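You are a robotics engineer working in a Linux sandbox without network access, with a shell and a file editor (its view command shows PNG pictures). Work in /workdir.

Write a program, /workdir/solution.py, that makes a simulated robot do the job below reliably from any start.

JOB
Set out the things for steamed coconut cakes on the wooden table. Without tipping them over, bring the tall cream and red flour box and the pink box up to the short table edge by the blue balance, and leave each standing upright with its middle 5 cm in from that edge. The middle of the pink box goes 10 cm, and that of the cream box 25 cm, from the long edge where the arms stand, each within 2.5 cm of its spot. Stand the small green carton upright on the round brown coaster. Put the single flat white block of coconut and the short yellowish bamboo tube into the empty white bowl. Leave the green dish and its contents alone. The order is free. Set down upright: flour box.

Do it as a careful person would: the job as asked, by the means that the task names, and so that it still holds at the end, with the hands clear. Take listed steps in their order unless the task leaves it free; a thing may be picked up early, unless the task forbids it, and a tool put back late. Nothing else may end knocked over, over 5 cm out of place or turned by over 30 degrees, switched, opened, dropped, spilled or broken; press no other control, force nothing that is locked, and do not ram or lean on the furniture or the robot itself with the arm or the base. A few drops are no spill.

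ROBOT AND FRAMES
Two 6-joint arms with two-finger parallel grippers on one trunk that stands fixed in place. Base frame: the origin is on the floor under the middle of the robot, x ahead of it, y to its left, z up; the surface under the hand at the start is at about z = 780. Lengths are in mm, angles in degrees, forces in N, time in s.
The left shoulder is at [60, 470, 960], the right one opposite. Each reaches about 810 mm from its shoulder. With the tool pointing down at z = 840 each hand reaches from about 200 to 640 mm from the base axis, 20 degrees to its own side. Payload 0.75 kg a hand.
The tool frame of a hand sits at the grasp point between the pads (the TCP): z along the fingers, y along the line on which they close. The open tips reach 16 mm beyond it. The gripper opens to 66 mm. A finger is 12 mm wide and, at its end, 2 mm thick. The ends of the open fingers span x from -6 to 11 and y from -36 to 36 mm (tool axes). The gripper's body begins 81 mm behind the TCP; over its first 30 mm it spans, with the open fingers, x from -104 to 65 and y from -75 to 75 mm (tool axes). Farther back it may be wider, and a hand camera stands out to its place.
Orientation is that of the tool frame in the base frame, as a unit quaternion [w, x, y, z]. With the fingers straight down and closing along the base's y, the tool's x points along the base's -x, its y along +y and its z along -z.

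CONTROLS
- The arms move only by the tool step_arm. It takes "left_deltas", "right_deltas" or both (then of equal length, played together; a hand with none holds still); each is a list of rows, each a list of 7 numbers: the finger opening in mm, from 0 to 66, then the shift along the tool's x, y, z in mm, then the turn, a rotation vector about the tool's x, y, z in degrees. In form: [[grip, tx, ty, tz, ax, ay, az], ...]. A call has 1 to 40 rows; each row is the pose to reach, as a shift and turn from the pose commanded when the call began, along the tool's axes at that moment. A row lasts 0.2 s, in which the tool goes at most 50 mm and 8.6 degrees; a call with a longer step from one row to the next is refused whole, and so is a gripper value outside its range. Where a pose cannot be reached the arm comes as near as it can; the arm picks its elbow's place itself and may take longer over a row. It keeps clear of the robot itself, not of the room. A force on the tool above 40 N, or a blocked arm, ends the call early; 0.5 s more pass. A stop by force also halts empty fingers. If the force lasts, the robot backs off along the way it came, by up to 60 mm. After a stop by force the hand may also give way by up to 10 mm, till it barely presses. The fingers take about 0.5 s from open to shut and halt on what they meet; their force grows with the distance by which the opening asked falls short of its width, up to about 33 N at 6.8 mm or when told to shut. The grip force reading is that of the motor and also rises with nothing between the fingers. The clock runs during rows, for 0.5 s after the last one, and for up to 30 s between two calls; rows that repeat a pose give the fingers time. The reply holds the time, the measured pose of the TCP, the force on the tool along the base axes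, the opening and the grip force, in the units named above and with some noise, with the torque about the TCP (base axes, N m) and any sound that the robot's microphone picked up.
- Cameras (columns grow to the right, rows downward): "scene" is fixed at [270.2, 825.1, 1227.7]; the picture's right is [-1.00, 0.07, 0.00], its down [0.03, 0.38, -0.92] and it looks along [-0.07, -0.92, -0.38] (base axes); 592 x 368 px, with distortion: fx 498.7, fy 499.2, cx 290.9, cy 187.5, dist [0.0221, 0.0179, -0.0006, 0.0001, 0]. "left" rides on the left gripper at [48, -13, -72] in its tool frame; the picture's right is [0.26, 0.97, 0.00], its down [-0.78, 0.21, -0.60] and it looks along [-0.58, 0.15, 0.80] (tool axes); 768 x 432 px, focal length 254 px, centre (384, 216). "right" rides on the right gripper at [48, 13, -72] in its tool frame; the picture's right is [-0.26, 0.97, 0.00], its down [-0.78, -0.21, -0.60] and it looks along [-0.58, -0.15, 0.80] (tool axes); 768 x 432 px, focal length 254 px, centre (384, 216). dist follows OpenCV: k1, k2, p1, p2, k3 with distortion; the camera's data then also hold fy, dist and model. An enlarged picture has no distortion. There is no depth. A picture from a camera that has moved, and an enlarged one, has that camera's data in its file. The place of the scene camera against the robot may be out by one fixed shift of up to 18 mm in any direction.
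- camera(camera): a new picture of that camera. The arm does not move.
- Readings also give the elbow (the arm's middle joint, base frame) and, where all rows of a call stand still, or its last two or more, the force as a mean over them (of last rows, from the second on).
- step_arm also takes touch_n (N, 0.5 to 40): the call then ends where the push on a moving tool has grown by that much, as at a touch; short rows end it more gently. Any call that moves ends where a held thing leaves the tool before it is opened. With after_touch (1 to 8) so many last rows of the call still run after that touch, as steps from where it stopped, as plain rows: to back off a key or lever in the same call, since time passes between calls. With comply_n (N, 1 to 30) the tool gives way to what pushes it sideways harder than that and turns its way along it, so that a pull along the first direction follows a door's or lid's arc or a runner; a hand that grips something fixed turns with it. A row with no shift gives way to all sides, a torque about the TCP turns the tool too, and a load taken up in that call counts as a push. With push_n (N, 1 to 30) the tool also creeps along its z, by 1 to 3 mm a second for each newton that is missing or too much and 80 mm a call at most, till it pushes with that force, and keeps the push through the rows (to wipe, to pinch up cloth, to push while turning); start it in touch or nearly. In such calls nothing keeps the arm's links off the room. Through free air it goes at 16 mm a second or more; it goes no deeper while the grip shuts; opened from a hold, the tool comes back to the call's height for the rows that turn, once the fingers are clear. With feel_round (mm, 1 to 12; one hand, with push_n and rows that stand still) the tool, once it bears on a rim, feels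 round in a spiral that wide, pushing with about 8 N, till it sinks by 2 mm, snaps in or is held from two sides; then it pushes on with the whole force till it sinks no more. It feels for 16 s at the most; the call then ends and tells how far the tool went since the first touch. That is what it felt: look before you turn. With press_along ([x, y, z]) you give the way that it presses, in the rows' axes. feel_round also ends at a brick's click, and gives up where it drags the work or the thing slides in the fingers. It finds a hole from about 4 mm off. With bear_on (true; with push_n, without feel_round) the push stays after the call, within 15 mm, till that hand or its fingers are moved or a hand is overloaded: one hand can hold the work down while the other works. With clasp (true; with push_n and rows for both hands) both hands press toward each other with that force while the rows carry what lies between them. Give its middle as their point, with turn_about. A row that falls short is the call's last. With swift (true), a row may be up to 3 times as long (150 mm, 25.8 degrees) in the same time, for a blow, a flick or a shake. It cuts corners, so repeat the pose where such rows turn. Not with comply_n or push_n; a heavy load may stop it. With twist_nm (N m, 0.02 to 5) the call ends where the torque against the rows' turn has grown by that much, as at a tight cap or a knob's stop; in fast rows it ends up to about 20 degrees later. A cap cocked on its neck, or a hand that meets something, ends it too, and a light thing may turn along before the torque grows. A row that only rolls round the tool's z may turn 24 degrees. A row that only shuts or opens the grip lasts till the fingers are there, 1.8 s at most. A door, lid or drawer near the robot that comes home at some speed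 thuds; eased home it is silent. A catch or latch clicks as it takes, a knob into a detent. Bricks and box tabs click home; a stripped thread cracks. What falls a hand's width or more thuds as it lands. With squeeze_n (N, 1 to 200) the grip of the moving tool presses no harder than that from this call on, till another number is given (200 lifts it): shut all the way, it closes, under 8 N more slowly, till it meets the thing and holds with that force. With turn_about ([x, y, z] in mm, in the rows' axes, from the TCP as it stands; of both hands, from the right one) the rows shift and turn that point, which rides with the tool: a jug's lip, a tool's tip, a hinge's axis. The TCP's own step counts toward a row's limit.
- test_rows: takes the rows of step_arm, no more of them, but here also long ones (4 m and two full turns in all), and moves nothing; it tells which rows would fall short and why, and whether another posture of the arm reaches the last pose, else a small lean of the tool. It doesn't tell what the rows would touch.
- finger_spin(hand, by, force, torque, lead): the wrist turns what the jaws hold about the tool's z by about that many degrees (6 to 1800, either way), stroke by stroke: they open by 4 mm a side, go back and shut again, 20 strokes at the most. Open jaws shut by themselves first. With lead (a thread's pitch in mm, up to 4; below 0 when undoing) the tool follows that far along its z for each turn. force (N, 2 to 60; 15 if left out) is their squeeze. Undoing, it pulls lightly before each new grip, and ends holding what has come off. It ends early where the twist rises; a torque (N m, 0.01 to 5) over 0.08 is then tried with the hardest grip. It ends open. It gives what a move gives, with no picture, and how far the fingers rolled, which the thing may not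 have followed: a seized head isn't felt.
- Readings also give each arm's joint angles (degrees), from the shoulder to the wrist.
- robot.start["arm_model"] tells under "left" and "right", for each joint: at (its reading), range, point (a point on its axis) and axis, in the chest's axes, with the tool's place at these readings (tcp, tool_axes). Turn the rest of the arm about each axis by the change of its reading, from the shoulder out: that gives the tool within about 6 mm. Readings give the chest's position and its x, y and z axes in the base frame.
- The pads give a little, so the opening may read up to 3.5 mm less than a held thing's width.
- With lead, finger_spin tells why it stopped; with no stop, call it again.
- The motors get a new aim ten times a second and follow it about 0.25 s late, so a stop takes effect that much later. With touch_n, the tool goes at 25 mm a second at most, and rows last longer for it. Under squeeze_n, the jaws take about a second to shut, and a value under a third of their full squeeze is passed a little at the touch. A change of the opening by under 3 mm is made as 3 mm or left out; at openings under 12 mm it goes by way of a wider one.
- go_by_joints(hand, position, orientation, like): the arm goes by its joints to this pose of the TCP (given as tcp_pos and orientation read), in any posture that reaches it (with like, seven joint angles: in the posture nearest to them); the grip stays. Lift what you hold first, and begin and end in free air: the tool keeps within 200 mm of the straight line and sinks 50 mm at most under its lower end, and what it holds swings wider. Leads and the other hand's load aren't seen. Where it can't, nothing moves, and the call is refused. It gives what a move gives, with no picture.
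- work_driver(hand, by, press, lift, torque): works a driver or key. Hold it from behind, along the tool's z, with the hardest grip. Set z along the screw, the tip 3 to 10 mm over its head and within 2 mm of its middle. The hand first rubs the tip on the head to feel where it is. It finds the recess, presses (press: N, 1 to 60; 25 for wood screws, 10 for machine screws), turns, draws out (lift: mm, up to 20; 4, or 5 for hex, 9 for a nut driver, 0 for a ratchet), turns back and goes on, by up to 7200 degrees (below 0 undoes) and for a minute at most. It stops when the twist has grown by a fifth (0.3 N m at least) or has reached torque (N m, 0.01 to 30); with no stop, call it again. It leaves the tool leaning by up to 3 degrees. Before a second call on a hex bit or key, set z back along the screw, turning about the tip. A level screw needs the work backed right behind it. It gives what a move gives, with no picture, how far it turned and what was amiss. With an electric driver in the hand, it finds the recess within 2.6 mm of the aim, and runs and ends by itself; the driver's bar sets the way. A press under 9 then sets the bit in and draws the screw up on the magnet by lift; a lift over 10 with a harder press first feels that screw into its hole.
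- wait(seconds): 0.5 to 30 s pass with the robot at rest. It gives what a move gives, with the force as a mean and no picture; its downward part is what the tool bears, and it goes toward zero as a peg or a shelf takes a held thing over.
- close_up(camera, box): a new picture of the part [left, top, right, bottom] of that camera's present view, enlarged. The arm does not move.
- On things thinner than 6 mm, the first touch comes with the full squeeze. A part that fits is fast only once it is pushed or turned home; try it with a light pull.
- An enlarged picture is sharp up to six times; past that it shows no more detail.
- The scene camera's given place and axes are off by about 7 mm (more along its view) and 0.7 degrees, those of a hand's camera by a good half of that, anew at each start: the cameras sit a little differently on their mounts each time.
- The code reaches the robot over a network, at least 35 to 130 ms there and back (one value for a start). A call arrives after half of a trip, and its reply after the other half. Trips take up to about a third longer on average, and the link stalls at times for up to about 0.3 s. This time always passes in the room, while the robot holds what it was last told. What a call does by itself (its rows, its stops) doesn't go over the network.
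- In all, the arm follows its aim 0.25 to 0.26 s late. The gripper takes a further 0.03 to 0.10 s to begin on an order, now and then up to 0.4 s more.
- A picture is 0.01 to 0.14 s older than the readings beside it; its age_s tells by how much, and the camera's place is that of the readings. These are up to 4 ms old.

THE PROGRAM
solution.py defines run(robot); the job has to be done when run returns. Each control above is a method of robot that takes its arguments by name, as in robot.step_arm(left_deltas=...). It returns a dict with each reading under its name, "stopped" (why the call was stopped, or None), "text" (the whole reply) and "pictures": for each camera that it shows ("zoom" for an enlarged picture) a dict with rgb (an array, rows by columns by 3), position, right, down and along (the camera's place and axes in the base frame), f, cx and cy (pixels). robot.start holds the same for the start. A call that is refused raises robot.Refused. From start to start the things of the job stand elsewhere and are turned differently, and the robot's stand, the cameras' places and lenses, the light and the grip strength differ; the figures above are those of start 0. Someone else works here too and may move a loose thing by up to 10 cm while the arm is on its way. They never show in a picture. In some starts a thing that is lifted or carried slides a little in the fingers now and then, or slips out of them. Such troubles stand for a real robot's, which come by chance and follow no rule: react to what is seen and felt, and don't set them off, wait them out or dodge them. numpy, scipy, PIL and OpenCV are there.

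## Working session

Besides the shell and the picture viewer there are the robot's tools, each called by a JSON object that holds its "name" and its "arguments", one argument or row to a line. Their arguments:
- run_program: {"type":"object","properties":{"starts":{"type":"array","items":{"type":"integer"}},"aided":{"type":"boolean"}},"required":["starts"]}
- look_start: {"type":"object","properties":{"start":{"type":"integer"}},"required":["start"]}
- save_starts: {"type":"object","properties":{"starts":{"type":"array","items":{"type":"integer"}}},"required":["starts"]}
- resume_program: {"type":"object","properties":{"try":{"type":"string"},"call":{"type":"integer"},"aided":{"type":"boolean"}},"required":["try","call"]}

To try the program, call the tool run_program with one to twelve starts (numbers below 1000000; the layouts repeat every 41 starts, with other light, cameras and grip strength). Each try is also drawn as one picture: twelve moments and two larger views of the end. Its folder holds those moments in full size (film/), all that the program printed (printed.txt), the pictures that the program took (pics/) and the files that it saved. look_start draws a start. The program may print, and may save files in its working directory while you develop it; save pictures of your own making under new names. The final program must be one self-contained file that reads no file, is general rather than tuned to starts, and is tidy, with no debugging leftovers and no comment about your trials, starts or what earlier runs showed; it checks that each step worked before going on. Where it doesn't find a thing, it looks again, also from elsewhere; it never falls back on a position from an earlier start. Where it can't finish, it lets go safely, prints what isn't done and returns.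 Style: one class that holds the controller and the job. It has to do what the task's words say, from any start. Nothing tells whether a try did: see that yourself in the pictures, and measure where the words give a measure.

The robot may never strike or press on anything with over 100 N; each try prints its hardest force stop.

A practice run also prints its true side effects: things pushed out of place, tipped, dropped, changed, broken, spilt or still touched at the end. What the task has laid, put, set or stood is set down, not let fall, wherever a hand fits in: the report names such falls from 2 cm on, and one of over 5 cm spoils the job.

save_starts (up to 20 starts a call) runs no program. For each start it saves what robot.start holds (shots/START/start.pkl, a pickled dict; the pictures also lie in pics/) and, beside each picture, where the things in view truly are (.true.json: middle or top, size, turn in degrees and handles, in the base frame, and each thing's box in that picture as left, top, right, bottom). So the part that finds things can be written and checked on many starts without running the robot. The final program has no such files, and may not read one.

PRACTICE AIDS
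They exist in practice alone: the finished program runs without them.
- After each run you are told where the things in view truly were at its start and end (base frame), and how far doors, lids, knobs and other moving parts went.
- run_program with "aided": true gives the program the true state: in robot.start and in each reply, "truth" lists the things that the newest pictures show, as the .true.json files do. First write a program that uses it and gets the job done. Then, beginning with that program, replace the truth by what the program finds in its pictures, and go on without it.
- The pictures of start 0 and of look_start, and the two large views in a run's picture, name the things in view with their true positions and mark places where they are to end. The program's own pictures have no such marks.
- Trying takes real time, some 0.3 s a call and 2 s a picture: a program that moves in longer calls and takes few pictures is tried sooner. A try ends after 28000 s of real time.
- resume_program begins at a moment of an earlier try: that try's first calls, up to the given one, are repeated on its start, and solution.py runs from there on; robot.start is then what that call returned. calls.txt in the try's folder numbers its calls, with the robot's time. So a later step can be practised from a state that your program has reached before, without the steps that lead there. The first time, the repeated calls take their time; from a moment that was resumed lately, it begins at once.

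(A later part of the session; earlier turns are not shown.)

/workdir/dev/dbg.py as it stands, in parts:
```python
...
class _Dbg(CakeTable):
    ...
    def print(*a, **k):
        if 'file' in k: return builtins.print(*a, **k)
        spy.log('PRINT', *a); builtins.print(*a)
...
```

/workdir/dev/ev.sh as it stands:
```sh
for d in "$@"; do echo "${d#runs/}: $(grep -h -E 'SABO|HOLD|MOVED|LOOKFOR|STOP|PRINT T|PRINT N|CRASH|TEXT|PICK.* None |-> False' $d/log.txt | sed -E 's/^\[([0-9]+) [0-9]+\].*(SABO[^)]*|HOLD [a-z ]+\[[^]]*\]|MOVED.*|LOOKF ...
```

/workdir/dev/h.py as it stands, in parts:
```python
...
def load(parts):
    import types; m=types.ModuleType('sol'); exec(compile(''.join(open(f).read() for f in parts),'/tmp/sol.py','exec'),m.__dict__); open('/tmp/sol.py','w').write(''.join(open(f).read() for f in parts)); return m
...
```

```bash
cd /workdir && sh dev/ev.sh runs/023_*; for s in 257 258 259 262; do echo == $s; grep -n -E 'PICK|PRINT|STOP|TEXT|lowered|LOOKFOR|->|inbowl|HOLD|MOVED' runs/023_start$s/log.txt | cut -c1-200 | tail -20; done
```

```text
023_start251: 72 HOLD flour box [-2. 0. 6.];143 MOVED ['coconut'];143 PRINT Trouble: something has been moved.;197 HOLD tube [-2.5 -0. -0.6]; 0.88 0.92 
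023_start252: 145 MOVED ['coconut'];145 PRINT Trouble: something has been moved.; 0.9 0.97 
023_start253: 106 HOLD carton [-1. -0. -1.7];142 MOVED ['coconut'];142 PRINT Trouble: something has been moved.; 0.9 0.97 
023_start254: 78 HOLD flour box [ 0.6 -0. 7.5];109 HOLD carton [ 0.3 -0. -2.9];112 HOLD carton [2. 0. 2.9];132 MOVED ['coaster'];132 LOOKFOR coaster;208 HOLD tube [-3.7 -0. 2. ]; 0.9 0.94 
023_start255: 179 HOLD tube [-4.6 0. -0.2]; 0.89 0.96 
023_start256:  0.91 0.93 
023_start257: 109 HOLD carton [2.3 0. 4.4];118 HOLD carton [3.6 0.1 5.4];161 STOP stopped in row 1 (left hand): the force;161 PRINT Trouble: the left arm has stopped: stopped in row 1 (left hand): the force on the tool passed its limit at 40 N (the readings are from after the stop); the commanded pose is now the measured one.;185 HOLD tube [ 3.5 -0. -0.7]; 0.97 
023_start258: 75 HOLD flour box [-1.6 -0. -1. ];112 HOLD carton [-1.6 -1.5 -1.1];201 MOVED ['bowl'];203 PRINT Trouble: the bowl is no longer at its place.;215 LOOKFOR bowl;218 LOOKFOR coconut; 0.84 0.98 
023_start259: 75 HOLD flour box [-0.1 -0.1 21.5];75 MOVED ['flour box'];75 PRINT Trouble: the flour box has slid in the fingers.;94 HOLD flour box [-2.2 -0.2 22.5];94 MOVED ['flour box'];94 PRINT Trouble: the flour box has slid in the fingers.;236 STOP stopped in row 4 (left hand): the held ;236 PRINT Trouble: the tube has slipped out.;240 LOOKFOR tube; 0.89 
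023_start260:  0.9 0.95 
023_start261: 140 MOVED ['coconut'];140 PRINT Trouble: something has been moved.; 0.88 0.96 
023_start262: 190 HOLD tube [-2.1 0. -0.7]; 0.92 0.99 
== 257
41:[109 137]   HOLD carton [2.3 0.  4.4] [ 0.  -1.5  0. ]
45:[118 148]   HOLD carton [3.6 0.1 5.4] [ 0. -0.  0.]
47:[127 156]   lowered [ 0.8  0.6  1.  -0.4  0.3] [-1.8, 1.4, 3.3]
48:[128 158]   grip 51.0 -> 50.8 0.1 [ 351.  -152.5  883.8   76.8   34.2]
49:[130 161]   grip 66.0 -> 65.7 0.2 [ 336.7 -208.5  968.3   77.1   34.5]
51:[132 162] PICK coconut left [341.5 147.3 800.1  -1.9  15. ] -> [519.1  52.4 815.2 -31.9  15. ] bowl w40.0 c12
55:[145 185]   grip 0 -> 39.4 9.4 [347.  146.  800.8  -2.2  15.2]
61:[161 203] STOP stopped in row 1 (left hand): the force on the tool passed its limit at 40 N (the readings are from after the stop); the commanded pose is now the measured one
62:[161 203] PRINT Trouble: the left arm has stopped: stopped in row 1 (left hand): the force on the tool passed its limit at 40 N (the readings are from after the stop); the commanded pose is now the
63:[168 210]   lowered [ 1.3 -0.9  0.6 -0.   0.2] [-11.3, 8.8, 4.2]
64:[169 212]   grip 56.0 -> 56.4 0.0 [521.5  51.3 816.6 -31.9  15.6]
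65:[171 215]   grip 66.0 -> 66.0 0.0 [498.7  64.4 911.7 -31.9  15.8]
67:[173 216] PICK tube left [399.7  -4.1 836.6 -15.   20. ] -> [516.8  52.3 867.5 -30.   20. ] bowl w40.0 c7
70:[182 232]   grip 0 -> 35.0 8.9 [402.1  -5.5 836.3 -15.4  20.4]
71:[185 234]   HOLD tube [ 3.5 -0.  -0.7] [ 0. -1.  0.]
76:[203 253]   lowered [ 0.6 -1.1 -0.3 -0.1  0.3] [16.3, -15.2, 9.1]
77:[204 255]   grip 56.0 -> 56.1 0.2 [523.9  46.6 868.3 -30.1  20. ]
78:[206 259]   grip 66.0 -> 66.0 0.1 [488.6  66.3 979.2 -30.1  19.8]
80:[208 260]   inbowl tube [1.0, 0.97]
83:[217 276] PRINT All is set out.
== 258
66:[181 207]   grip 66.0 -> 65.5 0.1 [411.2  -4.2 914.4 -13.2  15.6]
68:[183 208]   inbowl coconut [1.0, 0.84]
69:[183 208] PICK tube left [241.6  93.8 836.8 -45.   15. ] -> [437.2  -4.  867.7 -45.   15. ] bowl w40.0 c6
73:[195 228]   grip 0 -> 39.2 9.8 [243.1  89.9 837.7 -44.8  15.5]
75:[201 234]   look l [297.1  59.1 890.3 -55.6  16. ] res [-0.3  0.3  2.   0.2  0.1  0. ] | bowl  | held  w39.2 | bowl0.3:0.32 MOVED ['bowl']
77:[203 236] PRINT Trouble: the bowl is no longer at its place.
78:[210 242]   lowered [-0.5  0.4 -1.9  0.3 -0.4] [-2.1, 6.0, -0.9]
79:[211 244]   grip 56.0 -> 56.2 0.0 [296.3  59.5 835.8 -55.3  15.7]
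80:[213 247]   grip 66.0 -> 65.9 0.0 [283.6  77.6 913.2 -55.2  15.6]
82:[215 248] LOOKFOR bowl
84:[218 251]   -> True [440.   -3.7 815. ] 
85:[218 251] LOOKFOR coconut
87:[221 254]   -> True [437.1  -4.9 803. ] 
88:[221 254] PICK tube right [293.5  62.6 836.8  60.   15. ] -> [437.4  -5.9 867.7  60.   15. ] bowl w40.0 c5
93:[237 281]   grip 0 -> 35.5 8.1 [295.   64.4 836.2  59.8  15.3]
98:[257 301]   lowered [ 0.3 -0.4  0.3  0.  -0.2] [-11.0, -14.3, -0.1]
99:[258 302]   grip 56.0 -> 56.2 0.0 [438.8  -3.6 867.3  60.   15.1]
100:[260 305]   grip 66.0 -> 65.9 0.1 [422.7 -28.7 979.2  60.3  14.9]
102:[262 306]   inbowl tube [1.0, 0.98]
104:[266 313] PRINT All is set out.
== 259
57:[129 145] PICK carton right [ 548.4 -118.9  864.6   16.4   20. ] -> [ 361.3 -162.2  870.6   16.4   20. ] coaster w55.0 c6
61:[142 160]   grip 0 -> 54.7 11.8 [ 548.9 -120.   863.8   16.2   20. ]
66:[163 180]   lowered [1.5 1.8 0.1 0.1 0.6] [2.6, 3.4, 4.0]
67:[164 182]   grip 66.0 -> 65.7 0.2 [ 361.6 -160.8  870.2   16.7   20.7]
68:[166 185]   grip 66.0 -> 65.7 0.1 [ 331.6 -170.4  957.5   16.5   21.3]
70:[168 186] PICK coconut left [483.1 217.  800.4 -54.2  10. ] -> [474.8  43.4 815.4 -54.2  10. ] bowl w40.0 c10
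75:[185 209]   grip 0 -> 39.5 9.3 [483.9 212.8 799.5 -54.1  10.3]
80:[205 229]   lowered [ 0.8 -0.5 -1.  -0.   0.4] [7.3, -7.1, 4.8]
81:[206 230]   grip 56.0 -> 55.5 0.0 [474.1  43.8 813.1 -54.3  10. ]
82:[208 234]   grip 66.0 -> 65.7 0.0 [464.7  56.8 911.9 -54.2  10.2]
84:[210 235]   inbowl coconut [1.0, 0.89]
85:[210 235] PICK tube left [308.9 108.8 836.9 -45.   15. ] -> [473.5  44.1 867.7 -45.   15. ] bowl w40.0 c6
89:[222 251]   grip 0 -> 39.9 10.1 [311.9 108.7 836.5 -44.9  15.3]
94:[236 266] STOP stopped in row 4 (left hand): the held thing left the tool; the commanded pose is now the measured one
95:[236 266]   lowered [-0.7 -0.6 37.4 -0.4 -0.2] [4.5, -6.0, 2.3]
96:[236 266] PRINT Trouble: the tube has slipped out.
97:[238 270]   grip 66.0 -> 66.1 0.2 [ 451.7   62.5 1023.4  -46.2   15.6]
99:[240 271] LOOKFOR tube
101:[243 274]   -> True [474.7  41.7 846. ] 
103:[248 284] PRINT All is set out.
== 262
36:[98 121]   grip 66.0 -> 66.0 0.0 [ 416.  -355.7 1020.8    0.3   20.6]
38:[100 122] PICK carton right [ 543.1 -101.8  863.5  -20.9   35. ] -> [ 390.3 -103.9  869.6    9.1   35. ] coaster w55.0 c8
42:[112 138]   grip 0 -> 54.8 12.1 [ 548.  -100.9  863.2  -19.8   34.9]
47:[133 158]   lowered [ 1.2  0.1 -2.5  0.3  0.6] [1.1, 1.0, 2.8]
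48:[134 160]   grip 66.0 -> 65.8 0.2 [ 393.1 -103.6  866.4    9.4   35.2]
49:[136 163]   grip 66.0 -> 65.8 0.0 [ 335.3 -112.6  952.1    9.6   36. ]
51:[138 164] PICK coconut left [419.1 228.7 800.2  -0.4 -10. ] -> [381.2  68.1 815.4 -15.4 -10. ] bowl w40.0 c10
55:[151 186]   grip 0 -> 39.5 10.0 [417.5 227.7 798.2  -1.  -10.2]
60:[173 209]   lowered [ 0.5 -0.9 -1.7  0.   0.3] [-0.1, -0.2, 11.1]
61:[174 211]   grip 56.0 -> 55.0 0.1 [378.   67.5 811.7 -15.4  -9.9]
62:[176 214]   grip 66.0 -> 65.5 0.1 [394.9  63.4 906.1 -15.4  -9.8]
64:[178 215]   inbowl coconut [1.0, 0.92]
65:[178 215] PICK tube left [248.    0.1 836.9 -30.   10. ] -> [377.6  75.8 867.9 -30.   10. ] bowl w40.0 c6
68:[187 230]   grip 0 -> 35.8 10.2 [248.    1.8 834.6 -29.8  10. ]
69:[190 233]   HOLD tube [-2.1  0.  -0.7] [-0. -0. -0.]
74:[207 251]   lowered [ 1.4 -1.7  0.9  0.2  0.9] [1.1, -2.7, 6.7]
75:[208 253]   grip 56.0 -> 56.0 0.0 [378.5  76.4 864.8 -29.8  10.7]
76:[210 257]   grip 66.0 -> 66.0 0.2 [359.7  86.5 980.9 -29.8  11.2]
78:[212 258]   inbowl tube [1.0, 0.99]
80:[217 266] PRINT All is set out.
```

```bash
cd /workdir && python3 dev/tape.py runs/023_start257 left 152 170; sed -n 55,66p runs/023_start257/log.txt | cut -c1-220; python3 - <<'E'
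import pickle
t=pickle.load(open('/workdir/runs/023_start257/tape.pkl','rb'))
for i in (159,160): print(t[i][1]); print(t[i][2]['text'][:900])
E
```

```text
152 step 4 p [407.8  98.4 912.8] cmd-p [ 1.9 -0.7 -2.9] dcmd [  1.62   2.96 -14.01  -3.29   9.25  12.14] lag [-0.07  0.88 -0.91  0.51  0.65 -0.06] [-12.  14.  -3.]
153 wait 0 p [408.2  98.  913.1] cmd-p [ 1.5 -0.3 -3.2] dcmd [0. 0. 0. 0. 0. 0.] lag [-0.08  0.79 -0.7   0.52  0.53 -0.09] [-12.  14.  -3.]
155 step 4 p [464.2  78.8 918.5] cmd-p [ 3.5 -0.2 -3.1] dcmd [  4.25   9.77 -17.83  -3.63   6.2   14.62] lag [ 0.04  0.99 -1.16  0.6   0.52  0.17] [-16.  15.  -4.]
156 wait 0 p [464.7  78.3 918.6] cmd-p [ 3.   0.3 -3.2] dcmd [0. 0. 0. 0. 0. 0.] lag [ 0.04  0.83 -0.87  0.6   0.38  0.16] [-17.  16.  -3.]
158 step 4 p [521.2  52.9 911.1] cmd-p [ 1.2  0.9 -3.5] dcmd [  2.89  15.56 -27.06  -3.19  10.    12.71] lag [-0.12  0.21  0.27  0.81 -0.39  0.08] [-23.  21.  -5.]
159 wait 0 p [521.8  52.6 911. ] cmd-p [ 0.6  1.2 -3.4] dcmd [0. 0. 0. 0. 0. 0.] lag [-0.12  0.08  0.48  0.76 -0.37  0.08] [-24.  22.  -5.]
161 step 1 p [520.3  53.1 912.6] cmd-p [0. 0. 0.] dcmd [-0.   -0.91  0.83 -0.55 -0.27  0.02] lag [0. 0. 0. 0. 0. 0.] [-23.  21.  -4.]
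162 step 7 p [521.8  52.9 840.6] cmd-p [-3.1  1.2 -8.5] dcmd [ -0.36   2.71  10.23   1.25 -12.46  -0.82] lag [-0.16  0.75  0.01  0.15  0.42 -0.16] [ 5. -4.  5.]
163 step 1 p [519.4  52.9 834.3] cmd-p [ 0.8  1.5 -2.8] dcmd [ 0.35  0.57 -1.07 -0.83  0.76 -0.07] lag [ 0.16  0.26  0.01 -0.02 -0.05 -0.22] [-22.  20.  -0.]
164 step 1 p [520.4  53.7 828.7] cmd-p [-0.2  3.  -6.6] dcmd [ 0.19  0.09  1.69 -0.08 -1.85 -0.11] lag [ 0.2   0.47  0.26 -0.01 -0.02 -0.14] [ 6. -6.  4.]
165 step 1 p [520.2  54.  823.9] cmd-p [ 0.6  2.3 -6.2] dcmd [ 0.01  0.49 -0.09  0.   -0.46  0.03] lag [ 0.2   0.5   0.18 -0.01 -0.29 -0.11] [-7.  6.  3.]
166 step 1 p [520.5  54.  816.2] cmd-p [ 0.3  2.4 -4.2] dcmd [ 0.    0.39  0.36  0.03 -0.77 -0.03] lag [ 0.16  0.15  0.49  0.08 -0.39 -0.15] [-12.  11.   3.]
167 step 1 p [521.8  52.9 816.1] cmd-p [-0.9  3.1 -9.6] dcmd [-0.07  0.31  0.52  0.16 -1.07 -0.09] lag [ 0.08  0.44  0.95  0.24 -0.84 -0.27] [-20.  17.   6.]
168 step 1 p [522.1  52.7 816.2] cmd-p [-1.3  3.7 -4.2] dcmd [ 0.07 -0.31 -0.52 -0.16  1.07  0.09] lag [ 0.15  0.03  0.64  0.08  0.11 -0.19] [-11.   9.   4.]
169 step 2 p [522.3  53.1 816. ] cmd-p [-1.5  3.3 -4. ] dcmd [0. 0. 0. 0. 0. 0.] lag [ 0.17 -0.05  0.77 -0.14 -0.05 -0.2 ] [11. -9.  1.]
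170 step 9 p [499.9  65.6 910.2] cmd-p [-0.9 -0.  20.9] dcmd [ -0.78 -14.57   4.87  -0.     7.14   0.01] lag [-0.01 -2.11  0.09 -0.19  0.52  0.36] [ 14. -11.  -4.]
[145 185]   grip 0 -> 39.4 9.4 [347.  146.  800.8  -2.2  15.2]
[148 188]   look l [346.8 147.5 824.4  -2.3  15. ] res [-0.3 -0.   0.1 -0.1 -0.  -0.2] | None  | held  w39.4 | coco0.9:0.65 
[151 192]   look l [377.3 122.8 872.8  -8.6  15. ] res [-0.1  0.  -0.  -0.   0.  -0.1] | bowl  | held  w39.4 | bowl0.4:0.97 coco0.9:0.65 
[154 195]   look l [409.   96.8 913.8 -15.4  15.1] res [-0.4  0.   0.1 -0.  -0.   0.1] | bowl  | held  w39.4 | bowl0.4:0.99 coco0.9:0.60 
[157 198]   look l [465.4  76.8 919.1 -23.5  14.6] res [-0.2 -0.2  0.1  0.2  0.1 -0. ] | bowl  | held  w39.4 | bowl0.6:0.99 coco0.9:0.57 
[160 201]   look l [521.5  51.3 911.5 -31.6  15.2] res [-1.   0.2  0.3  0.  -0.   0.1] | bowl  | held  w39.4 | bowl0.4:1.00 coco0.9:0.58 
[161 203] STOP stopped in row 1 (left hand): the force on the tool passed its limit at 40 N (the readings are from after the stop); the commanded pose is now the measured one
[161 203] PRINT Trouble: the left arm has stopped: stopped in row 1 (left hand): the force on the tool passed its limit at 40 N (the readings are from after the stop); the commanded pose is now the measured one.
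[168 210]   lowered [ 1.3 -0.9  0.6 -0.   0.2] [-11.3, 8.8, 4.2]
[169 212]   grip 56.0 -> 56.4 0.0 [521.5  51.3 816.6 -31.9  15.6]
[171 215]   grip 66.0 -> 66.0 0.0 [498.7  64.4 911.7 -31.9  15.8]
[173 216]   look l [498.3  64.5 911.9 -31.9  15.9] res [-1.1  0.2  0.1  0.1 -0.   0.1] | coconut   | coco1.0:0.86 
{'camera': 'left'}
taken
{'left_deltas': [[0.0, -5.693263763742081, -4.129286416686552, -24.53896335579103, 0.18596142640852972, -2.4220007246446267, 0.5095615068770774]]}
clock: 202.9
left_tcp_pos: [520.3, 53.1, 912.6]
left_orientation: [0.117, 0.275, 0.953, -0.048]
left_force: [-22.6, 20.8, -4.4]
left_moment: [-0.2, -0.33, -0.02]
left_gripper_width: 39.4
left_gripper_force: 9.8
left_joint angles: [42.5, 51.2, 0.0, 37.9, -1.0, 76.4, 10.4]
left_elbow: [260.0, 286.9, 1102.0]
right_tcp_pos: [227.8, -358.3, 1130.1]
right_orientation: [-0.052, -0.051, 0.997, 0.019]
right_force: [0.8, 2.6, 3.3]
right_moment: [-0.25, 0.2, -0.05]
right_gripper_width: 65.7
right_gripper_force: 0.0
right_joint angles: [29.1, -25.4, 0.0, 101.5, 4.8, 108.3, 24.5]
right_elbow: [-5.0, -507.1, 1257.0]
left joints allow a turn about the tool's z of: [180.0, -160.0]
chest position: [-0.0, -0.0, 960.1]
chest axes: [[1.0, 0.0, 0.0], [0.0, 1.0, 0.0], [0.0, 0.0, 1.0]]
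stops so far: 1, the hardest at 40 N
stopped in row 1 (left hand): the force on the tool passed its limit at 40 N (the reading
```

{"name": "run_program", "arguments": {
  "starts": [263,264,265,266,267,268,269,270,271,272,273,274]
}}

```text
start 263: the program ran to its end; ended at 249 s after 217 calls; force stops 0; side effects: none; picture: runs/024_start263/film.png
truly, at the start (base frame, mm): jelly powder box middle [298.0, -283.0, 845.0], turned 0.0 degrees; wooden table top [625.0, 350.0, 780.0], turned 0.0 degrees; rice flour box middle [547.0, -324.0, 870.0], turned 0.0 degrees; coconut milk carton middle [534.0, -231.0, 835.0], turned -16.0 degrees; coaster middle [336.0, -142.0, 783.0], turned 99.0 degrees; coconut piece middle [241.0, 122.0, 788.0], turned -130.0 degrees; egg bowl middle [422.0, 2.0, 816.0], turned -4.0 degrees; bamboo tube middle [265.0, 13.0, 815.0], turned 55.0 degrees; balance weight plate middle [510.0, -550.0, 861.0], turned to 0.0 degrees (shut 0.0, open 12.0); dumpling middle [387.0, 376.0, 799.0], turned -28.0 degrees; dumpling middle [324.0, 360.0, 801.0], turned 85.0 degrees; dumpling middle [428.0, 326.0, 801.0], turned -22.0 degrees; dumpling tray middle [370.0, 326.0, 796.0], turned 0.0 degrees; dumpling middle [323.0, 292.0, 801.0], turned -13.0 degrees; dumpling middle [390.0, 266.0, 799.0], turned 0.0 degrees; bread slice middle [370.0, 680.0, 787.0]
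truly, at the end (base frame, mm): jelly powder box middle [300.0, -349.0, 845.0], turned 0.0 degrees; wooden table top [625.0, 350.0, 780.0], turned 0.0 degrees; rice flour box middle [450.0, -348.0, 870.0], turned 0.0 degrees; coconut milk carton middle [334.0, -142.0, 841.0], turned 15.0 degrees; coaster middle [336.0, -142.0, 783.0], turned 99.0 degrees; coconut piece middle [424.0, 3.0, 803.0], turned -84.0 degrees; egg bowl middle [422.0, 2.0, 816.0], turned -4.0 degrees; bamboo tube middle [423.0, 0.0, 846.0], turned 60.0 degrees; dumpling middle [324.0, 360.0, 801.0], turned 85.0 degrees; dumpling middle [323.0, 292.0, 801.0], turned -13.0 degrees; dumpling middle [387.0, 376.0, 799.0], turned -28.0 degrees; dumpling tray middle [370.0, 326.0, 796.0], turned 0.0 degrees; dumpling middle [390.0, 266.0, 799.0], turned 0.0 degrees; dumpling middle [428.0, 326.0, 801.0], turned -22.0 degrees; balance weight plate middle [510.0, -550.0, 861.0], turned to 0.0 degrees (shut 0.0, open 12.0)
truly, parts that move: balance weight plate turns from 0 (shut) to 12 (open) degrees: 0 at the start, 0 to 0 on the way, 0 at the end; balance beam turns from 0 (shut) to 7 (open) degrees: -0 at the start, -0 to -0 on the way, -0 at the end; balance goods pan turns from 0 (shut) to 12 (open) degrees: 0 at the start, 0 to 0 on the way, 0 at the end
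All is set out.

start 264: the program ran to its end; ended at 284 s after 238 calls; force stops 0; side effects: none; picture: runs/024_start264/film.png
truly, at the start (base frame, mm): jelly powder box middle [389.0, -276.0, 845.0], turned 0.0 degrees; wooden table top [625.0, 400.0, 780.0], turned 0.0 degrees; rice flour box middle [489.0, -115.0, 870.0], turned 0.0 degrees; coconut milk carton middle [603.0, 66.0, 835.0], turned -69.0 degrees; coaster middle [276.0, -57.0, 783.0], turned 81.0 degrees; coconut piece middle [272.0, 248.0, 788.0], turned -60.0 degrees; egg bowl middle [427.0, 200.0, 816.0], turned -166.0 degrees; bamboo tube middle [239.0, 159.0, 815.0], turned 32.0 degrees; tempeh slice middle [645.0, 234.0, 791.0], turned 0.0 degrees; balance weight plate middle [510.0, -500.0, 861.0], turned to 0.0 degrees (shut 0.0, open 12.0); dumpling middle [425.0, 420.0, 799.0], turned 0.0 degrees; tempeh slice middle [645.0, 270.0, 791.0], turned 0.0 degrees; tempeh dish middle [645.0, 270.0, 795.0], turned 0.0 degrees; dumpling middle [358.0, 446.0, 801.0], turned -13.0 degrees
truly, at the end (base frame, mm): jelly powder box middle [300.0, -298.0, 845.0], turned 0.0 degrees; wooden table top [625.0, 400.0, 780.0], turned 0.0 degrees; rice flour box middle [451.0, -300.0, 870.0], turned 0.0 degrees; coconut milk carton middle [274.0, -58.0, 841.0], turned -38.0 degrees; coaster middle [276.0, -57.0, 783.0], turned 80.0 degrees; coconut piece middle [427.0, 201.0, 803.0], turned -60.0 degrees; egg bowl middle [427.0, 200.0, 816.0], turned -166.0 degrees; bamboo tube middle [427.0, 201.0, 846.0], turned 32.0 degrees; dumpling middle [358.0, 446.0, 801.0], turned -13.0 degrees; dumpling middle [425.0, 420.0, 799.0], turned 0.0 degrees; dumpling middle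 [359.0, 514.0, 801.0], turned 85.0 degrees; dumpling tray middle [405.0, 480.0, 796.0], turned 0.0 degrees; balance weight plate middle [510.0, -500.0, 861.0], turned to 0.0 degrees (shut 0.0, open 12.0); dumpling middle [422.0, 530.0, 799.0], turned -28.0 degrees; dumpling middle [463.0, 480.0, 801.0], turned -22.0 degrees
truly, parts that move: balance weight plate turns from 0 (shut) to 12 (open) degrees: 0 at the start, 0 to 0 on the way, 0 at the end; balance beam turns from 0 (shut) to 7 (open) degrees: -0 at the start, -0 to -0 on the way, -0 at the end; balance goods pan turns from 0 (shut) to 12 (open) degrees: 0 at the start, 0 to 0 on the way, 0 at the end; tea urn tap turns from 0 (shut) to 55 (open) degrees: -0 at the start, -0 to -0 on the way, -0 at the end
All is set out.

start 265: the program ran to its end; ended at 247 s after 219 calls; force stops 0; side effects: none; picture: runs/024_start265/film.png
truly, at the start (base frame, mm): jelly powder box middle [340.0, -280.0, 845.0], turned 0.0 degrees; wooden table top [625.0, 350.0, 780.0], turned 0.0 degrees; rice flour box middle [415.0, -206.0, 870.0], turned 0.0 degrees; coconut milk carton middle [476.0, -25.0, 835.0], turned -40.0 degrees; coaster middle [244.0, -80.0, 783.0], turned -110.0 degrees; coconut piece middle [293.0, 269.0, 788.0], turned 147.0 degrees; egg bowl middle [388.0, 100.0, 816.0], turned 0.0 degrees; bamboo tube middle [260.0, 52.0, 815.0], turned 89.0 degrees; balance weight plate middle [510.0, -550.0, 861.0], turned to 0.0 degrees (shut 0.0, open 12.0); balance beam middle [620.0, -550.0, 832.0], turned to -0.0 degrees (shut 0.0, open 7.0); balance goods pan middle [730.0, -550.0, 885.0], turned to 0.0 degrees (shut 0.0, open 12.0); market balance middle [620.0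, -550.0, 802.0], turned 0.0 degrees; tempeh slice middle [558.0, 184.0, 791.0], turned 0.0 degrees; tempeh slice middle [558.0, 220.0, 791.0], turned 0.0 degrees; tempeh dish middle [558.0, 220.0, 795.0], turned 0.0 degrees; dumpling middle [338.0, 370.0, 799.0], turned 0.0 degrees
truly, at the end (base frame, mm): jelly powder box middle [301.0, -348.0, 845.0], turned 0.0 degrees; wooden table top [625.0, 350.0, 780.0], turned 0.0 degrees; rice flour box middle [450.0, -347.0, 870.0], turned 0.0 degrees; coconut milk carton middle [244.0, -81.0, 841.0], turned -40.0 degrees; coaster middle [244.0, -80.0, 783.0], turned -110.0 degrees; coconut piece middle [389.0, 102.0, 803.0], turned 148.0 degrees; egg bowl middle [390.0, 105.0, 816.0], turned 0.0 degrees; bamboo tube middle [391.0, 102.0, 846.0], turned 104.0 degrees; dumpling middle [271.0, 396.0, 801.0], turned -13.0 degrees; dumpling middle [338.0, 370.0, 799.0], turned 0.0 degrees; dumpling middle [272.0, 464.0, 801.0], turned 85.0 degrees; dumpling tray middle [318.0, 430.0, 796.0], turned 0.0 degrees; dumpling middle [376.0, 430.0, 801.0], turned -22.0 degrees; dumpling middle [335.0, 480.0, 799.0], turned -28.0 degrees; balance weight plate middle [510.0, -550.0, 861.0], turned to 0.0 degrees (shut 0.0, open 12.0)
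truly, parts that move: balance weight plate turns from 0 (shut) to 12 (open) degrees: 0 at the start, 0 to 0 on the way, 0 at the end; balance beam turns from 0 (shut) to 7 (open) degrees: -0 at the start, -0 to -0 on the way, -0 at the end; balance goods pan turns from 0 (shut) to 12 (open) degrees: 0 at the start, 0 to 0 on the way, 0 at the end
All is set out.

start 266: the program ran to its end; ended at 300 s after 253 calls; force stops 0; side effects: none; picture: runs/024_start266/film.png
truly, at the start (base frame, mm): jelly powder box middle [417.0, -413.0, 845.0], turned 0.0 degrees; rice flour box middle [548.0, -420.0, 870.0], turned 0.0 degrees; coconut milk carton middle [602.0, -326.0, 835.0], turned -16.0 degrees; coaster middle [423.0, -254.0, 783.0], turned 94.0 degrees; coconut piece middle [352.0, 58.0, 788.0], turned -29.0 degrees; egg bowl middle [446.0, -74.0, 816.0], turned -88.0 degrees; bamboo tube middle [331.0, -247.0, 815.0], turned 106.0 degrees; bread slice middle [420.0, 630.0, 787.0]; dumpling middle [437.0, 282.0, 799.0], turned -28.0 degrees; dumpling middle [374.0, 266.0, 801.0], turned 85.0 degrees; dumpling tray middle [420.0, 232.0, 796.0], turned 0.0 degrees; dumpling middle [478.0, 232.0, 801.0], turned -22.0 degrees; dumpling middle [373.0, 198.0, 801.0], turned -13.0 degrees; dumpling middle [440.0, 172.0, 799.0], turned 0.0 degrees; coffee bean bowl middle [680.0, 580.0, 811.0], turned 0.0 degrees
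truly, at the end (base frame, mm): jelly powder box middle [346.0, -398.0, 845.0], turned 0.0 degrees; wooden table top [675.0, 300.0, 780.0], turned 0.0 degrees; rice flour box middle [496.0, -402.0, 870.0], turned 0.0 degrees; coconut milk carton middle [423.0, -253.0, 841.0], turned -121.0 degrees; coaster middle [423.0, -254.0, 783.0], turned 94.0 degrees; coconut piece middle [445.0, -74.0, 803.0], turned -29.0 degrees; egg bowl middle [446.0, -74.0, 816.0], turned -88.0 degrees; bamboo tube middle [446.0, -74.0, 846.0], turned 89.0 degrees; dumpling middle [374.0, 266.0, 801.0], turned 85.0 degrees; dumpling middle [373.0, 198.0, 801.0], turned -13.0 degrees; dumpling middle [437.0, 282.0, 799.0], turned -28.0 degrees; dumpling tray middle [420.0, 232.0, 796.0], turned 0.0 degrees; dumpling middle [440.0, 172.0, 799.0], turned 0.0 degrees; dumpling middle [478.0, 232.0, 801.0], turned -22.0 degrees
truly, parts that move: balance weight plate turns from 0 (shut) to 12 (open) degrees: 0 at the start, 0 to 0 on the way, 0 at the end; balance beam turns from 0 (shut) to 7 (open) degrees: -0 at the start, -0 to -0 on the way, -0 at the end; balance goods pan turns from 0 (shut) to 12 (open) degrees: 0 at the start, 0 to 0 on the way, 0 at the end
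Trouble: the right arm has stopped: stopped in row 3 (right hand): the held thing left the tool; the commanded pose is now the measured one.
All is set out.

start 267: the program ran to its end; ended at 247 s after 216 calls; force stops 0; side effects: none; picture: runs/024_start267/film.png
truly, at the start (base frame, mm): jelly powder box middle [307.0, -230.0, 845.0], turned 0.0 degrees; wooden table top [625.0, 400.0, 780.0], turned 0.0 degrees; rice flour box middle [567.0, -303.0, 870.0], turned 0.0 degrees; coconut milk carton middle [583.0, -86.0, 835.0], turned -159.0 degrees; coaster middle [362.0, -118.0, 783.0], turned 127.0 degrees; coconut piece middle [242.0, 277.0, 788.0], turned 22.0 degrees; egg bowl middle [370.0, 113.0, 816.0], turned 107.0 degrees; bamboo tube middle [221.0, 61.0, 815.0], turned -77.0 degrees; tempeh slice middle [610.0, 192.0, 791.0], turned 0.0 degrees; tempeh slice middle [610.0, 228.0, 791.0], turned 0.0 degrees; tempeh dish middle [610.0, 228.0, 795.0], turned 0.0 degrees; balance weight plate middle [510.0, -500.0, 861.0], turned to 0.0 degrees (shut 0.0, open 12.0); dumpling middle [390.0, 378.0, 799.0], turned 0.0 degrees; tempeh slice middle [610.0, 264.0, 791.0], turned 0.0 degrees; dumpling middle [323.0, 404.0, 801.0], turned -13.0 degrees
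truly, at the end (base frame, mm): jelly powder box middle [302.0, -300.0, 845.0], turned 0.0 degrees; wooden table top [625.0, 400.0, 780.0], turned 0.0 degrees; rice flour box middle [452.0, -301.0, 870.0], turned -1.0 degrees; coconut milk carton middle [363.0, -117.0, 841.0], turned -159.0 degrees; coaster middle [363.0, -117.0, 783.0], turned 128.0 degrees; coconut piece middle [368.0, 112.0, 803.0], turned -22.0 degrees; egg bowl middle [370.0, 113.0, 816.0], turned 107.0 degrees; bamboo tube middle [371.0, 113.0, 846.0], turned -76.0 degrees; dumpling middle [323.0, 404.0, 801.0], turned -13.0 degrees; dumpling middle [390.0, 378.0, 799.0], turned 0.0 degrees; dumpling middle [324.0, 472.0, 801.0], turned 85.0 degrees; dumpling tray middle [370.0, 438.0, 796.0], turned 0.0 degrees; dumpling middle [387.0, 488.0, 799.0], turned -28.0 degrees; dumpling middle [428.0, 438.0, 801.0], turned -22.0 degrees; balance weight plate middle [510.0, -500.0, 861.0], turned to 0.0 degrees (shut 0.0, open 12.0)
truly, parts that move: balance weight plate turns from 0 (shut) to 12 (open) degrees: 0 at the start, 0 to 0 on the way, 0 at the end; balance beam turns from 0 (shut) to 7 (open) degrees: -0 at the start, -0 to -0 on the way, -0 at the end; balance goods pan turns from 0 (shut) to 12 (open) degrees: 0 at the start, 0 to 0 on the way, 0 at the end
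All is set out.

start 268: the program ran to its end; ended at 277 s after 235 calls; force stops 0; side effects: none; picture: runs/024_start268/film.png
truly, at the start (base frame, mm): jelly powder box middle [487.0, -181.0, 845.0], turned 0.0 degrees; rice flour box middle [562.0, -100.0, 870.0], turned 0.0 degrees; coconut milk carton middle [545.0, -29.0, 835.0], turned -150.0 degrees; coaster middle [312.0, -73.0, 783.0], turned 178.0 degrees; coconut piece middle [332.0, 244.0, 788.0], turned 55.0 degrees; egg bowl middle [490.0, 132.0, 816.0], turned 0.0 degrees; bamboo tube middle [402.0, 4.0, 815.0], turned -24.0 degrees; dumpling middle [440.0, 402.0, 799.0], turned 0.0 degrees; tempeh slice middle [660.0, 216.0, 791.0], turned 0.0 degrees; dumpling middle [373.0, 428.0, 801.0], turned -13.0 degrees; tempeh slice middle [660.0, 252.0, 791.0], turned 0.0 degrees; tempeh dish middle [660.0, 252.0, 795.0], turned 0.0 degrees
truly, at the end (base frame, mm): jelly powder box middle [351.0, -348.0, 845.0], turned 0.0 degrees; rice flour box middle [500.0, -350.0, 870.0], turned -1.0 degrees; coconut milk carton middle [310.0, -74.0, 841.0], turned -150.0 degrees; coaster middle [312.0, -73.0, 783.0], turned 178.0 degrees; coconut piece middle [486.0, 133.0, 803.0], turned 101.0 degrees; egg bowl middle [485.0, 132.0, 816.0], turned 0.0 degrees; bamboo tube middle [486.0, 129.0, 846.0], turned -15.0 degrees; dumpling tray middle [420.0, 462.0, 796.0], turned 0.0 degrees
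truly, parts that move: balance weight plate turns from 0 (shut) to 12 (open) degrees: 0 at the start, 0 to 0 on the way, 0 at the end; balance beam turns from 0 (shut) to 7 (open) degrees: -0 at the start, -0 to -0 on the way, -0 at the end; balance goods pan turns from 0 (shut) to 12 (open) degrees: 0 at the start, 0 to 0 on the way, 0 at the end
All is set out.

start 269: the program ran to its end; ended at 244 s after 211 calls; force stops 0; side effects: none; picture: runs/024_start269/film.png
truly, at the start (base frame, mm): jelly powder box middle [288.0, -213.0, 845.0], turned 0.0 degrees; rice flour box middle [509.0, -216.0, 870.0], turned 0.0 degrees; coconut milk carton middle [571.0, -28.0, 835.0], turned -88.0 degrees; coaster middle [363.0, -99.0, 783.0], turned 31.0 degrees; coconut piece middle [456.0, 320.0, 788.0], turned 134.0 degrees; egg bowl middle [490.0, 153.0, 816.0], turned 0.0 degrees; bamboo tube middle [342.0, 54.0, 815.0], turned -178.0 degrees; tempeh slice middle [660.0, 237.0, 791.0], turned 0.0 degrees; balance weight plate middle [560.0, -550.0, 861.0], turned to 0.0 degrees (shut 0.0, open 12.0); dumpling middle [440.0, 423.0, 799.0], turned 0.0 degrees
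truly, at the end (base frame, mm): jelly powder box middle [350.0, -348.0, 845.0], turned 0.0 degrees; wooden table top [675.0, 350.0, 780.0], turned 0.0 degrees; rice flour box middle [498.0, -348.0, 870.0], turned 0.0 degrees; coconut milk carton middle [361.0, -100.0, 841.0], turned -73.0 degrees; coaster middle [363.0, -99.0, 783.0], turned 31.0 degrees; coconut piece middle [490.0, 153.0, 803.0], turned 135.0 degrees; egg bowl middle [490.0, 153.0, 816.0], turned 0.0 degrees; bamboo tube middle [490.0, 153.0, 846.0], turned -167.0 degrees; dumpling tray middle [420.0, 483.0, 796.0], turned 0.0 degrees
truly, parts that move: balance weight plate turns from 0 (shut) to 12 (open) degrees: 0 at the start, 0 to 0 on the way, 0 at the end; balance beam turns from 0 (shut) to 7 (open) degrees: -0 at the start, -0 to -0 on the way, -0 at the end; balance goods pan turns from 0 (shut) to 12 (open) degrees: 0 at the start, 0 to 0 on the way, 0 at the end
All is set out.

start 270: the program ran to its end; ended at 274 s after 243 calls; force stops 0; side effects: none; picture: runs/024_start270/film.png
truly, at the start (base frame, mm): jelly powder box middle [296.0, -246.0, 845.0], turned 0.0 degrees; rice flour box middle [491.0, -256.0, 870.0], turned 0.0 degrees; coconut milk carton middle [555.0, -77.0, 835.0], turned 8.0 degrees; coaster middle [394.0, -145.0, 783.0], turned 55.0 degrees; coconut piece middle [235.0, 178.0, 788.0], turned -112.0 degrees; egg bowl middle [440.0, 65.0, 816.0], turned 0.0 degrees; bamboo tube middle [237.0, -48.0, 815.0], turned -124.0 degrees; balance weight plate middle [510.0, -500.0, 861.0], turned to 0.0 degrees (shut 0.0, open 12.0); balance beam middle [620.0, -500.0, 832.0], turned to -0.0 degrees (shut 0.0, open 7.0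); market balance middle [620.0, -500.0, 802.0], turned 0.0 degrees; balance goods pan middle [730.0, -500.0, 885.0], turned to 0.0 degrees (shut 0.0, open 12.0); fifty gram weight middle [490.0, -680.0, 775.0], turned -4.0 degrees; dumpling middle [390.0, 335.0, 799.0], turned 0.0 degrees; hundred gram weight middle [560.0, -680.0, 779.0], turned 3.0 degrees; tempeh slice middle [610.0, 149.0, 791.0], turned 0.0 degrees; dumpling middle [323.0, 361.0, 801.0], turned -13.0 degrees
truly, at the end (base frame, mm): jelly powder box middle [300.0, -298.0, 845.0], turned 0.0 degrees; rice flour box middle [449.0, -297.0, 870.0], turned 0.0 degrees; coconut milk carton middle [393.0, -143.0, 841.0], turned 8.0 degrees; coaster middle [394.0, -145.0, 783.0], turned 55.0 degrees; coconut piece middle [439.0, 67.0, 803.0], turned -81.0 degrees; egg bowl middle [439.0, 65.0, 816.0], turned 0.0 degrees; bamboo tube middle [440.0, 63.0, 846.0], turned -115.0 degrees; balance weight plate middle [510.0, -500.0, 861.0], turned to 0.0 degrees (shut 0.0, open 12.0)
truly, parts that move: balance weight plate turns from 0 (shut) to 12 (open) degrees: 0 at the start, 0 to 0 on the way, 0 at the end; balance beam turns from 0 (shut) to 7 (open) degrees: -0 at the start, -0 to -0 on the way, -0 at the end; balance goods pan turns from 0 (shut) to 12 (open) degrees: 0 at the start, 0 to 0 on the way, 0 at the end
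Trouble: the flour box has slid in the fingers.
All is set out.

start 271: the program ran to its end; ended at 284 s after 236 calls; force stops 0; side effects: none; picture: runs/024_start271/film.png
truly, at the start (base frame, mm): jelly powder box middle [449.0, -136.0, 845.0], turned 0.0 degrees; wooden table top [625.0, 450.0, 780.0], turned 0.0 degrees; rice flour box middle [575.0, -267.0, 870.0], turned 0.0 degrees; coconut milk carton middle [634.0, 135.0, 835.0], turned -87.0 degrees; coaster middle [525.0, 37.0, 783.0], turned -87.0 degrees; coconut piece middle [522.0, 335.0, 788.0], turned -82.0 degrees; egg bowl middle [511.0, 200.0, 816.0], turned 0.0 degrees; bamboo tube middle [315.0, 169.0, 815.0], turned 60.0 degrees
truly, at the end (base frame, mm): jelly powder box middle [301.0, -248.0, 845.0], turned 0.0 degrees; wooden table top [625.0, 450.0, 780.0], turned 0.0 degrees; rice flour box middle [450.0, -248.0, 870.0], turned -1.0 degrees; coconut milk carton middle [523.0, 38.0, 841.0], turned -102.0 degrees; coaster middle [525.0, 37.0, 783.0], turned -87.0 degrees; coconut piece middle [509.0, 199.0, 803.0], turned -52.0 degrees; egg bowl middle [507.0, 198.0, 816.0], turned 0.0 degrees; bamboo tube middle [508.0, 197.0, 846.0], turned 74.0 degrees; dumpling middle [394.0, 496.0, 801.0], turned -13.0 degrees; balance weight plate middle [510.0, -450.0, 861.0], turned to 0.0 degrees (shut 0.0, open 12.0); dumpling middle [461.0, 470.0, 799.0], turned 0.0 degrees; dumpling middle [395.0, 564.0, 801.0], turned 85.0 degrees; dumpling tray middle [441.0, 530.0, 796.0], turned 0.0 degrees
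truly, parts that move: balance weight plate turns from 0 (shut) to 12 (open) degrees: 0 at the start, 0 to 0 on the way, 0 at the end; balance beam turns from 0 (shut) to 7 (open) degrees: -0 at the start, -0 to -0 on the way, -0 at the end; balance goods pan turns from 0 (shut) to 12 (open) degrees: 0 at the start, 0 to 0 on the way, 0 at the end; tea urn tap turns from 0 (shut) to 55 (open) degrees: -0 at the start, -0 to -0 on the way, -0 at the end
Trouble: something has been moved.
All is set out.

start 272: the program ran to its end; ended at 232 s after 200 calls; force stops 0; side effects: none; picture: runs/024_start272/film.png
truly, at the start (base frame, mm): jelly powder box middle [275.0, -429.0, 845.0], turned 0.0 degrees; rice flour box middle [425.0, -416.0, 870.0], turned 0.0 degrees; coconut milk carton middle [429.0, -278.0, 835.0], turned -167.0 degrees; coaster middle [248.0, -215.0, 783.0], turned 143.0 degrees; coconut piece middle [434.0, -3.0, 788.0], turned -35.0 degrees; egg bowl middle [464.0, -141.0, 816.0], turned 0.0 degrees; bamboo tube middle [353.0, -19.0, 815.0], turned 5.0 degrees; dumpling middle [387.0, 295.0, 799.0], turned -28.0 degrees; bread slice middle [370.0, 630.0, 787.0]; dumpling middle [324.0, 279.0, 801.0], turned 85.0 degrees; balance weight plate middle [510.0, -600.0, 861.0], turned to 0.0 degrees (shut 0.0, open 12.0); dumpling middle [428.0, 245.0, 801.0], turned -22.0 degrees; dumpling tray middle [370.0, 245.0, 796.0], turned 0.0 degrees; coffee bean bowl middle [630.0, 580.0, 811.0], turned 0.0 degrees; dumpling middle [323.0, 211.0, 801.0], turned -13.0 degrees; dumpling middle [390.0, 185.0, 799.0], turned 0.0 degrees
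truly, at the end (base frame, mm): jelly powder box middle [300.0, -397.0, 845.0], turned 0.0 degrees; wooden table top [625.0, 300.0, 780.0], turned 0.0 degrees; rice flour box middle [448.0, -400.0, 870.0], turned 1.0 degrees; coconut milk carton middle [248.0, -214.0, 841.0], turned -152.0 degrees; coaster middle [247.0, -215.0, 783.0], turned 143.0 degrees; egg bowl middle [464.0, -141.0, 816.0], turned 0.0 degrees; bamboo tube middle [466.0, -141.0, 846.0], turned 0.0 degrees; dumpling middle [324.0, 279.0, 801.0], turned 85.0 degrees; dumpling middle [387.0, 295.0, 799.0], turned -28.0 degrees; dumpling middle [323.0, 211.0, 801.0], turned -13.0 degrees; dumpling tray middle [370.0, 245.0, 796.0], turned 0.0 degrees; dumpling middle [390.0, 185.0, 799.0], turned 0.0 degrees; dumpling middle [428.0, 245.0, 801.0], turned -22.0 degrees
truly, parts that move: balance weight plate turns from 0 (shut) to 12 (open) degrees: 0 at the start, 0 to 0 on the way, 0 at the end; balance beam turns from 0 (shut) to 7 (open) degrees: -0 at the start, -0 to -0 on the way, -0 at the end; balance goods pan turns from 0 (shut) to 12 (open) degrees: 0 at the start, 0 to 0 on the way, 0 at the end
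All is set out.

start 273: the program ran to its end; ended at 399 s after 319 calls; force stops 0; side effects: none; picture: runs/024_start273/film.png
truly, at the start (base frame, mm): jelly powder box middle [281.0, -143.0, 845.0], turned 0.0 degrees; wooden table top [625.0, 400.0, 780.0], turned 0.0 degrees; rice flour box middle [528.0, -58.0, 870.0], turned 0.0 degrees; coconut milk carton middle [520.0, 38.0, 835.0], turned 168.0 degrees; coaster middle [346.0, 16.0, 783.0], turned -19.0 degrees; coconut piece middle [236.0, 274.0, 788.0], turned -20.0 degrees; egg bowl middle [440.0, 190.0, 816.0], turned 0.0 degrees; bamboo tube middle [310.0, 262.0, 815.0], turned -105.0 degrees
truly, at the end (base frame, mm): jelly powder box middle [299.0, -299.0, 845.0], turned 0.0 degrees; wooden table top [625.0, 400.0, 780.0], turned 0.0 degrees; rice flour box middle [450.0, -300.0, 870.0], turned 0.0 degrees; coconut milk carton middle [346.0, 14.0, 841.0], turned 152.0 degrees; coaster middle [347.0, 16.0, 783.0], turned -20.0 degrees; coconut piece middle [433.0, 188.0, 803.0], turned -27.0 degrees; egg bowl middle [440.0, 190.0, 816.0], turned 0.0 degrees; bamboo tube middle [438.0, 188.0, 829.0], turned -166.0 degrees; dumpling middle [323.0, 486.0, 801.0], turned -13.0 degrees; dumpling middle [390.0, 460.0, 799.0], turned 0.0 degrees; dumpling tray middle [370.0, 520.0, 796.0], turned 0.0 degrees; balance weight plate middle [510.0, -500.0, 861.0], turned to 0.0 degrees (shut 0.0, open 12.0); dumpling middle [428.0, 520.0, 801.0], turned -22.0 degrees
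truly, parts that move: balance weight plate turns from 0 (shut) to 12 (open) degrees: 0 at the start, 0 to 0 on the way, 0 at the end; balance beam turns from 0 (shut) to 7 (open) degrees: -0 at the start, -0 to -0 on the way, -0 at the end; tea urn tap turns from 0 (shut) to 55 (open) degrees: -0 at the start, -0 to -0 on the way, -0 at the end; balance goods pan turns from 0 (shut) to 12 (open) degrees: 0 at the start, 0 to 0 on the way, 0 at the end
Trouble: the carton has slid in the fingers.
Trouble: something has been moved.
Trouble: the tube has slipped out.
All is set out.

start 274: the program ran to its end; ended at 261 s after 225 calls; force stops 0; side effects: none; picture: runs/024_start274/film.png
truly, at the start (base frame, mm): jelly powder box middle [379.0, -260.0, 845.0], turned 0.0 degrees; rice flour box middle [525.0, -284.0, 870.0], turned 0.0 degrees; coconut milk carton middle [542.0, 32.0, 835.0], turned -170.0 degrees; coaster middle [253.0, -40.0, 783.0], turned 65.0 degrees; coconut piece middle [401.0, 302.0, 788.0], turned 100.0 degrees; egg bowl middle [384.0, 173.0, 816.0], turned 92.0 degrees; bamboo tube middle [242.0, 96.0, 815.0], turned 21.0 degrees; tempeh slice middle [610.0, 244.0, 791.0], turned 0.0 degrees; balance weight plate middle [510.0, -550.0, 861.0], turned to 0.0 degrees (shut 0.0, open 12.0); tempeh slice middle [610.0, 280.0, 791.0], turned 0.0 degrees; tempeh dish middle [610.0, 280.0, 795.0], turned 0.0 degrees; tempeh slice middle [610.0, 316.0, 791.0], turned 0.0 degrees; dumpling middle [390.0, 430.0, 799.0], turned 0.0 degrees
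truly, at the end (base frame, mm): jelly powder box middle [300.0, -348.0, 845.0], turned 1.0 degrees; wooden table top [625.0, 350.0, 780.0], turned 0.0 degrees; rice flour box middle [452.0, -350.0, 870.0], turned 0.0 degrees; coconut milk carton middle [252.0, -40.0, 841.0], turned 145.0 degrees; coaster middle [253.0, -40.0, 783.0], turned 65.0 degrees; coconut piece middle [385.0, 169.0, 803.0], turned 113.0 degrees; egg bowl middle [383.0, 173.0, 816.0], turned 92.0 degrees; bamboo tube middle [382.0, 174.0, 846.0], turned 18.0 degrees; dumpling middle [323.0, 456.0, 801.0], turned -13.0 degrees; dumpling middle [324.0, 524.0, 801.0], turned 85.0 degrees; dumpling tray middle [370.0, 490.0, 796.0], turned 0.0 degrees; balance weight plate middle [510.0, -550.0, 861.0], turned to 0.0 degrees (shut 0.0, open 12.0)
truly, parts that move: balance weight plate turns from 0 (shut) to 12 (open) degrees: 0 at the start, 0 to 0 on the way, 0 at the end; balance beam turns from 0 (shut) to 7 (open) degrees: -0 at the start, -0 to -0 on the way, -0 at the end; balance goods pan turns from 0 (shut) to 12 (open) degrees: 0 at the start, 0 to 0 on the way, 0 at the end
All is set out.
```

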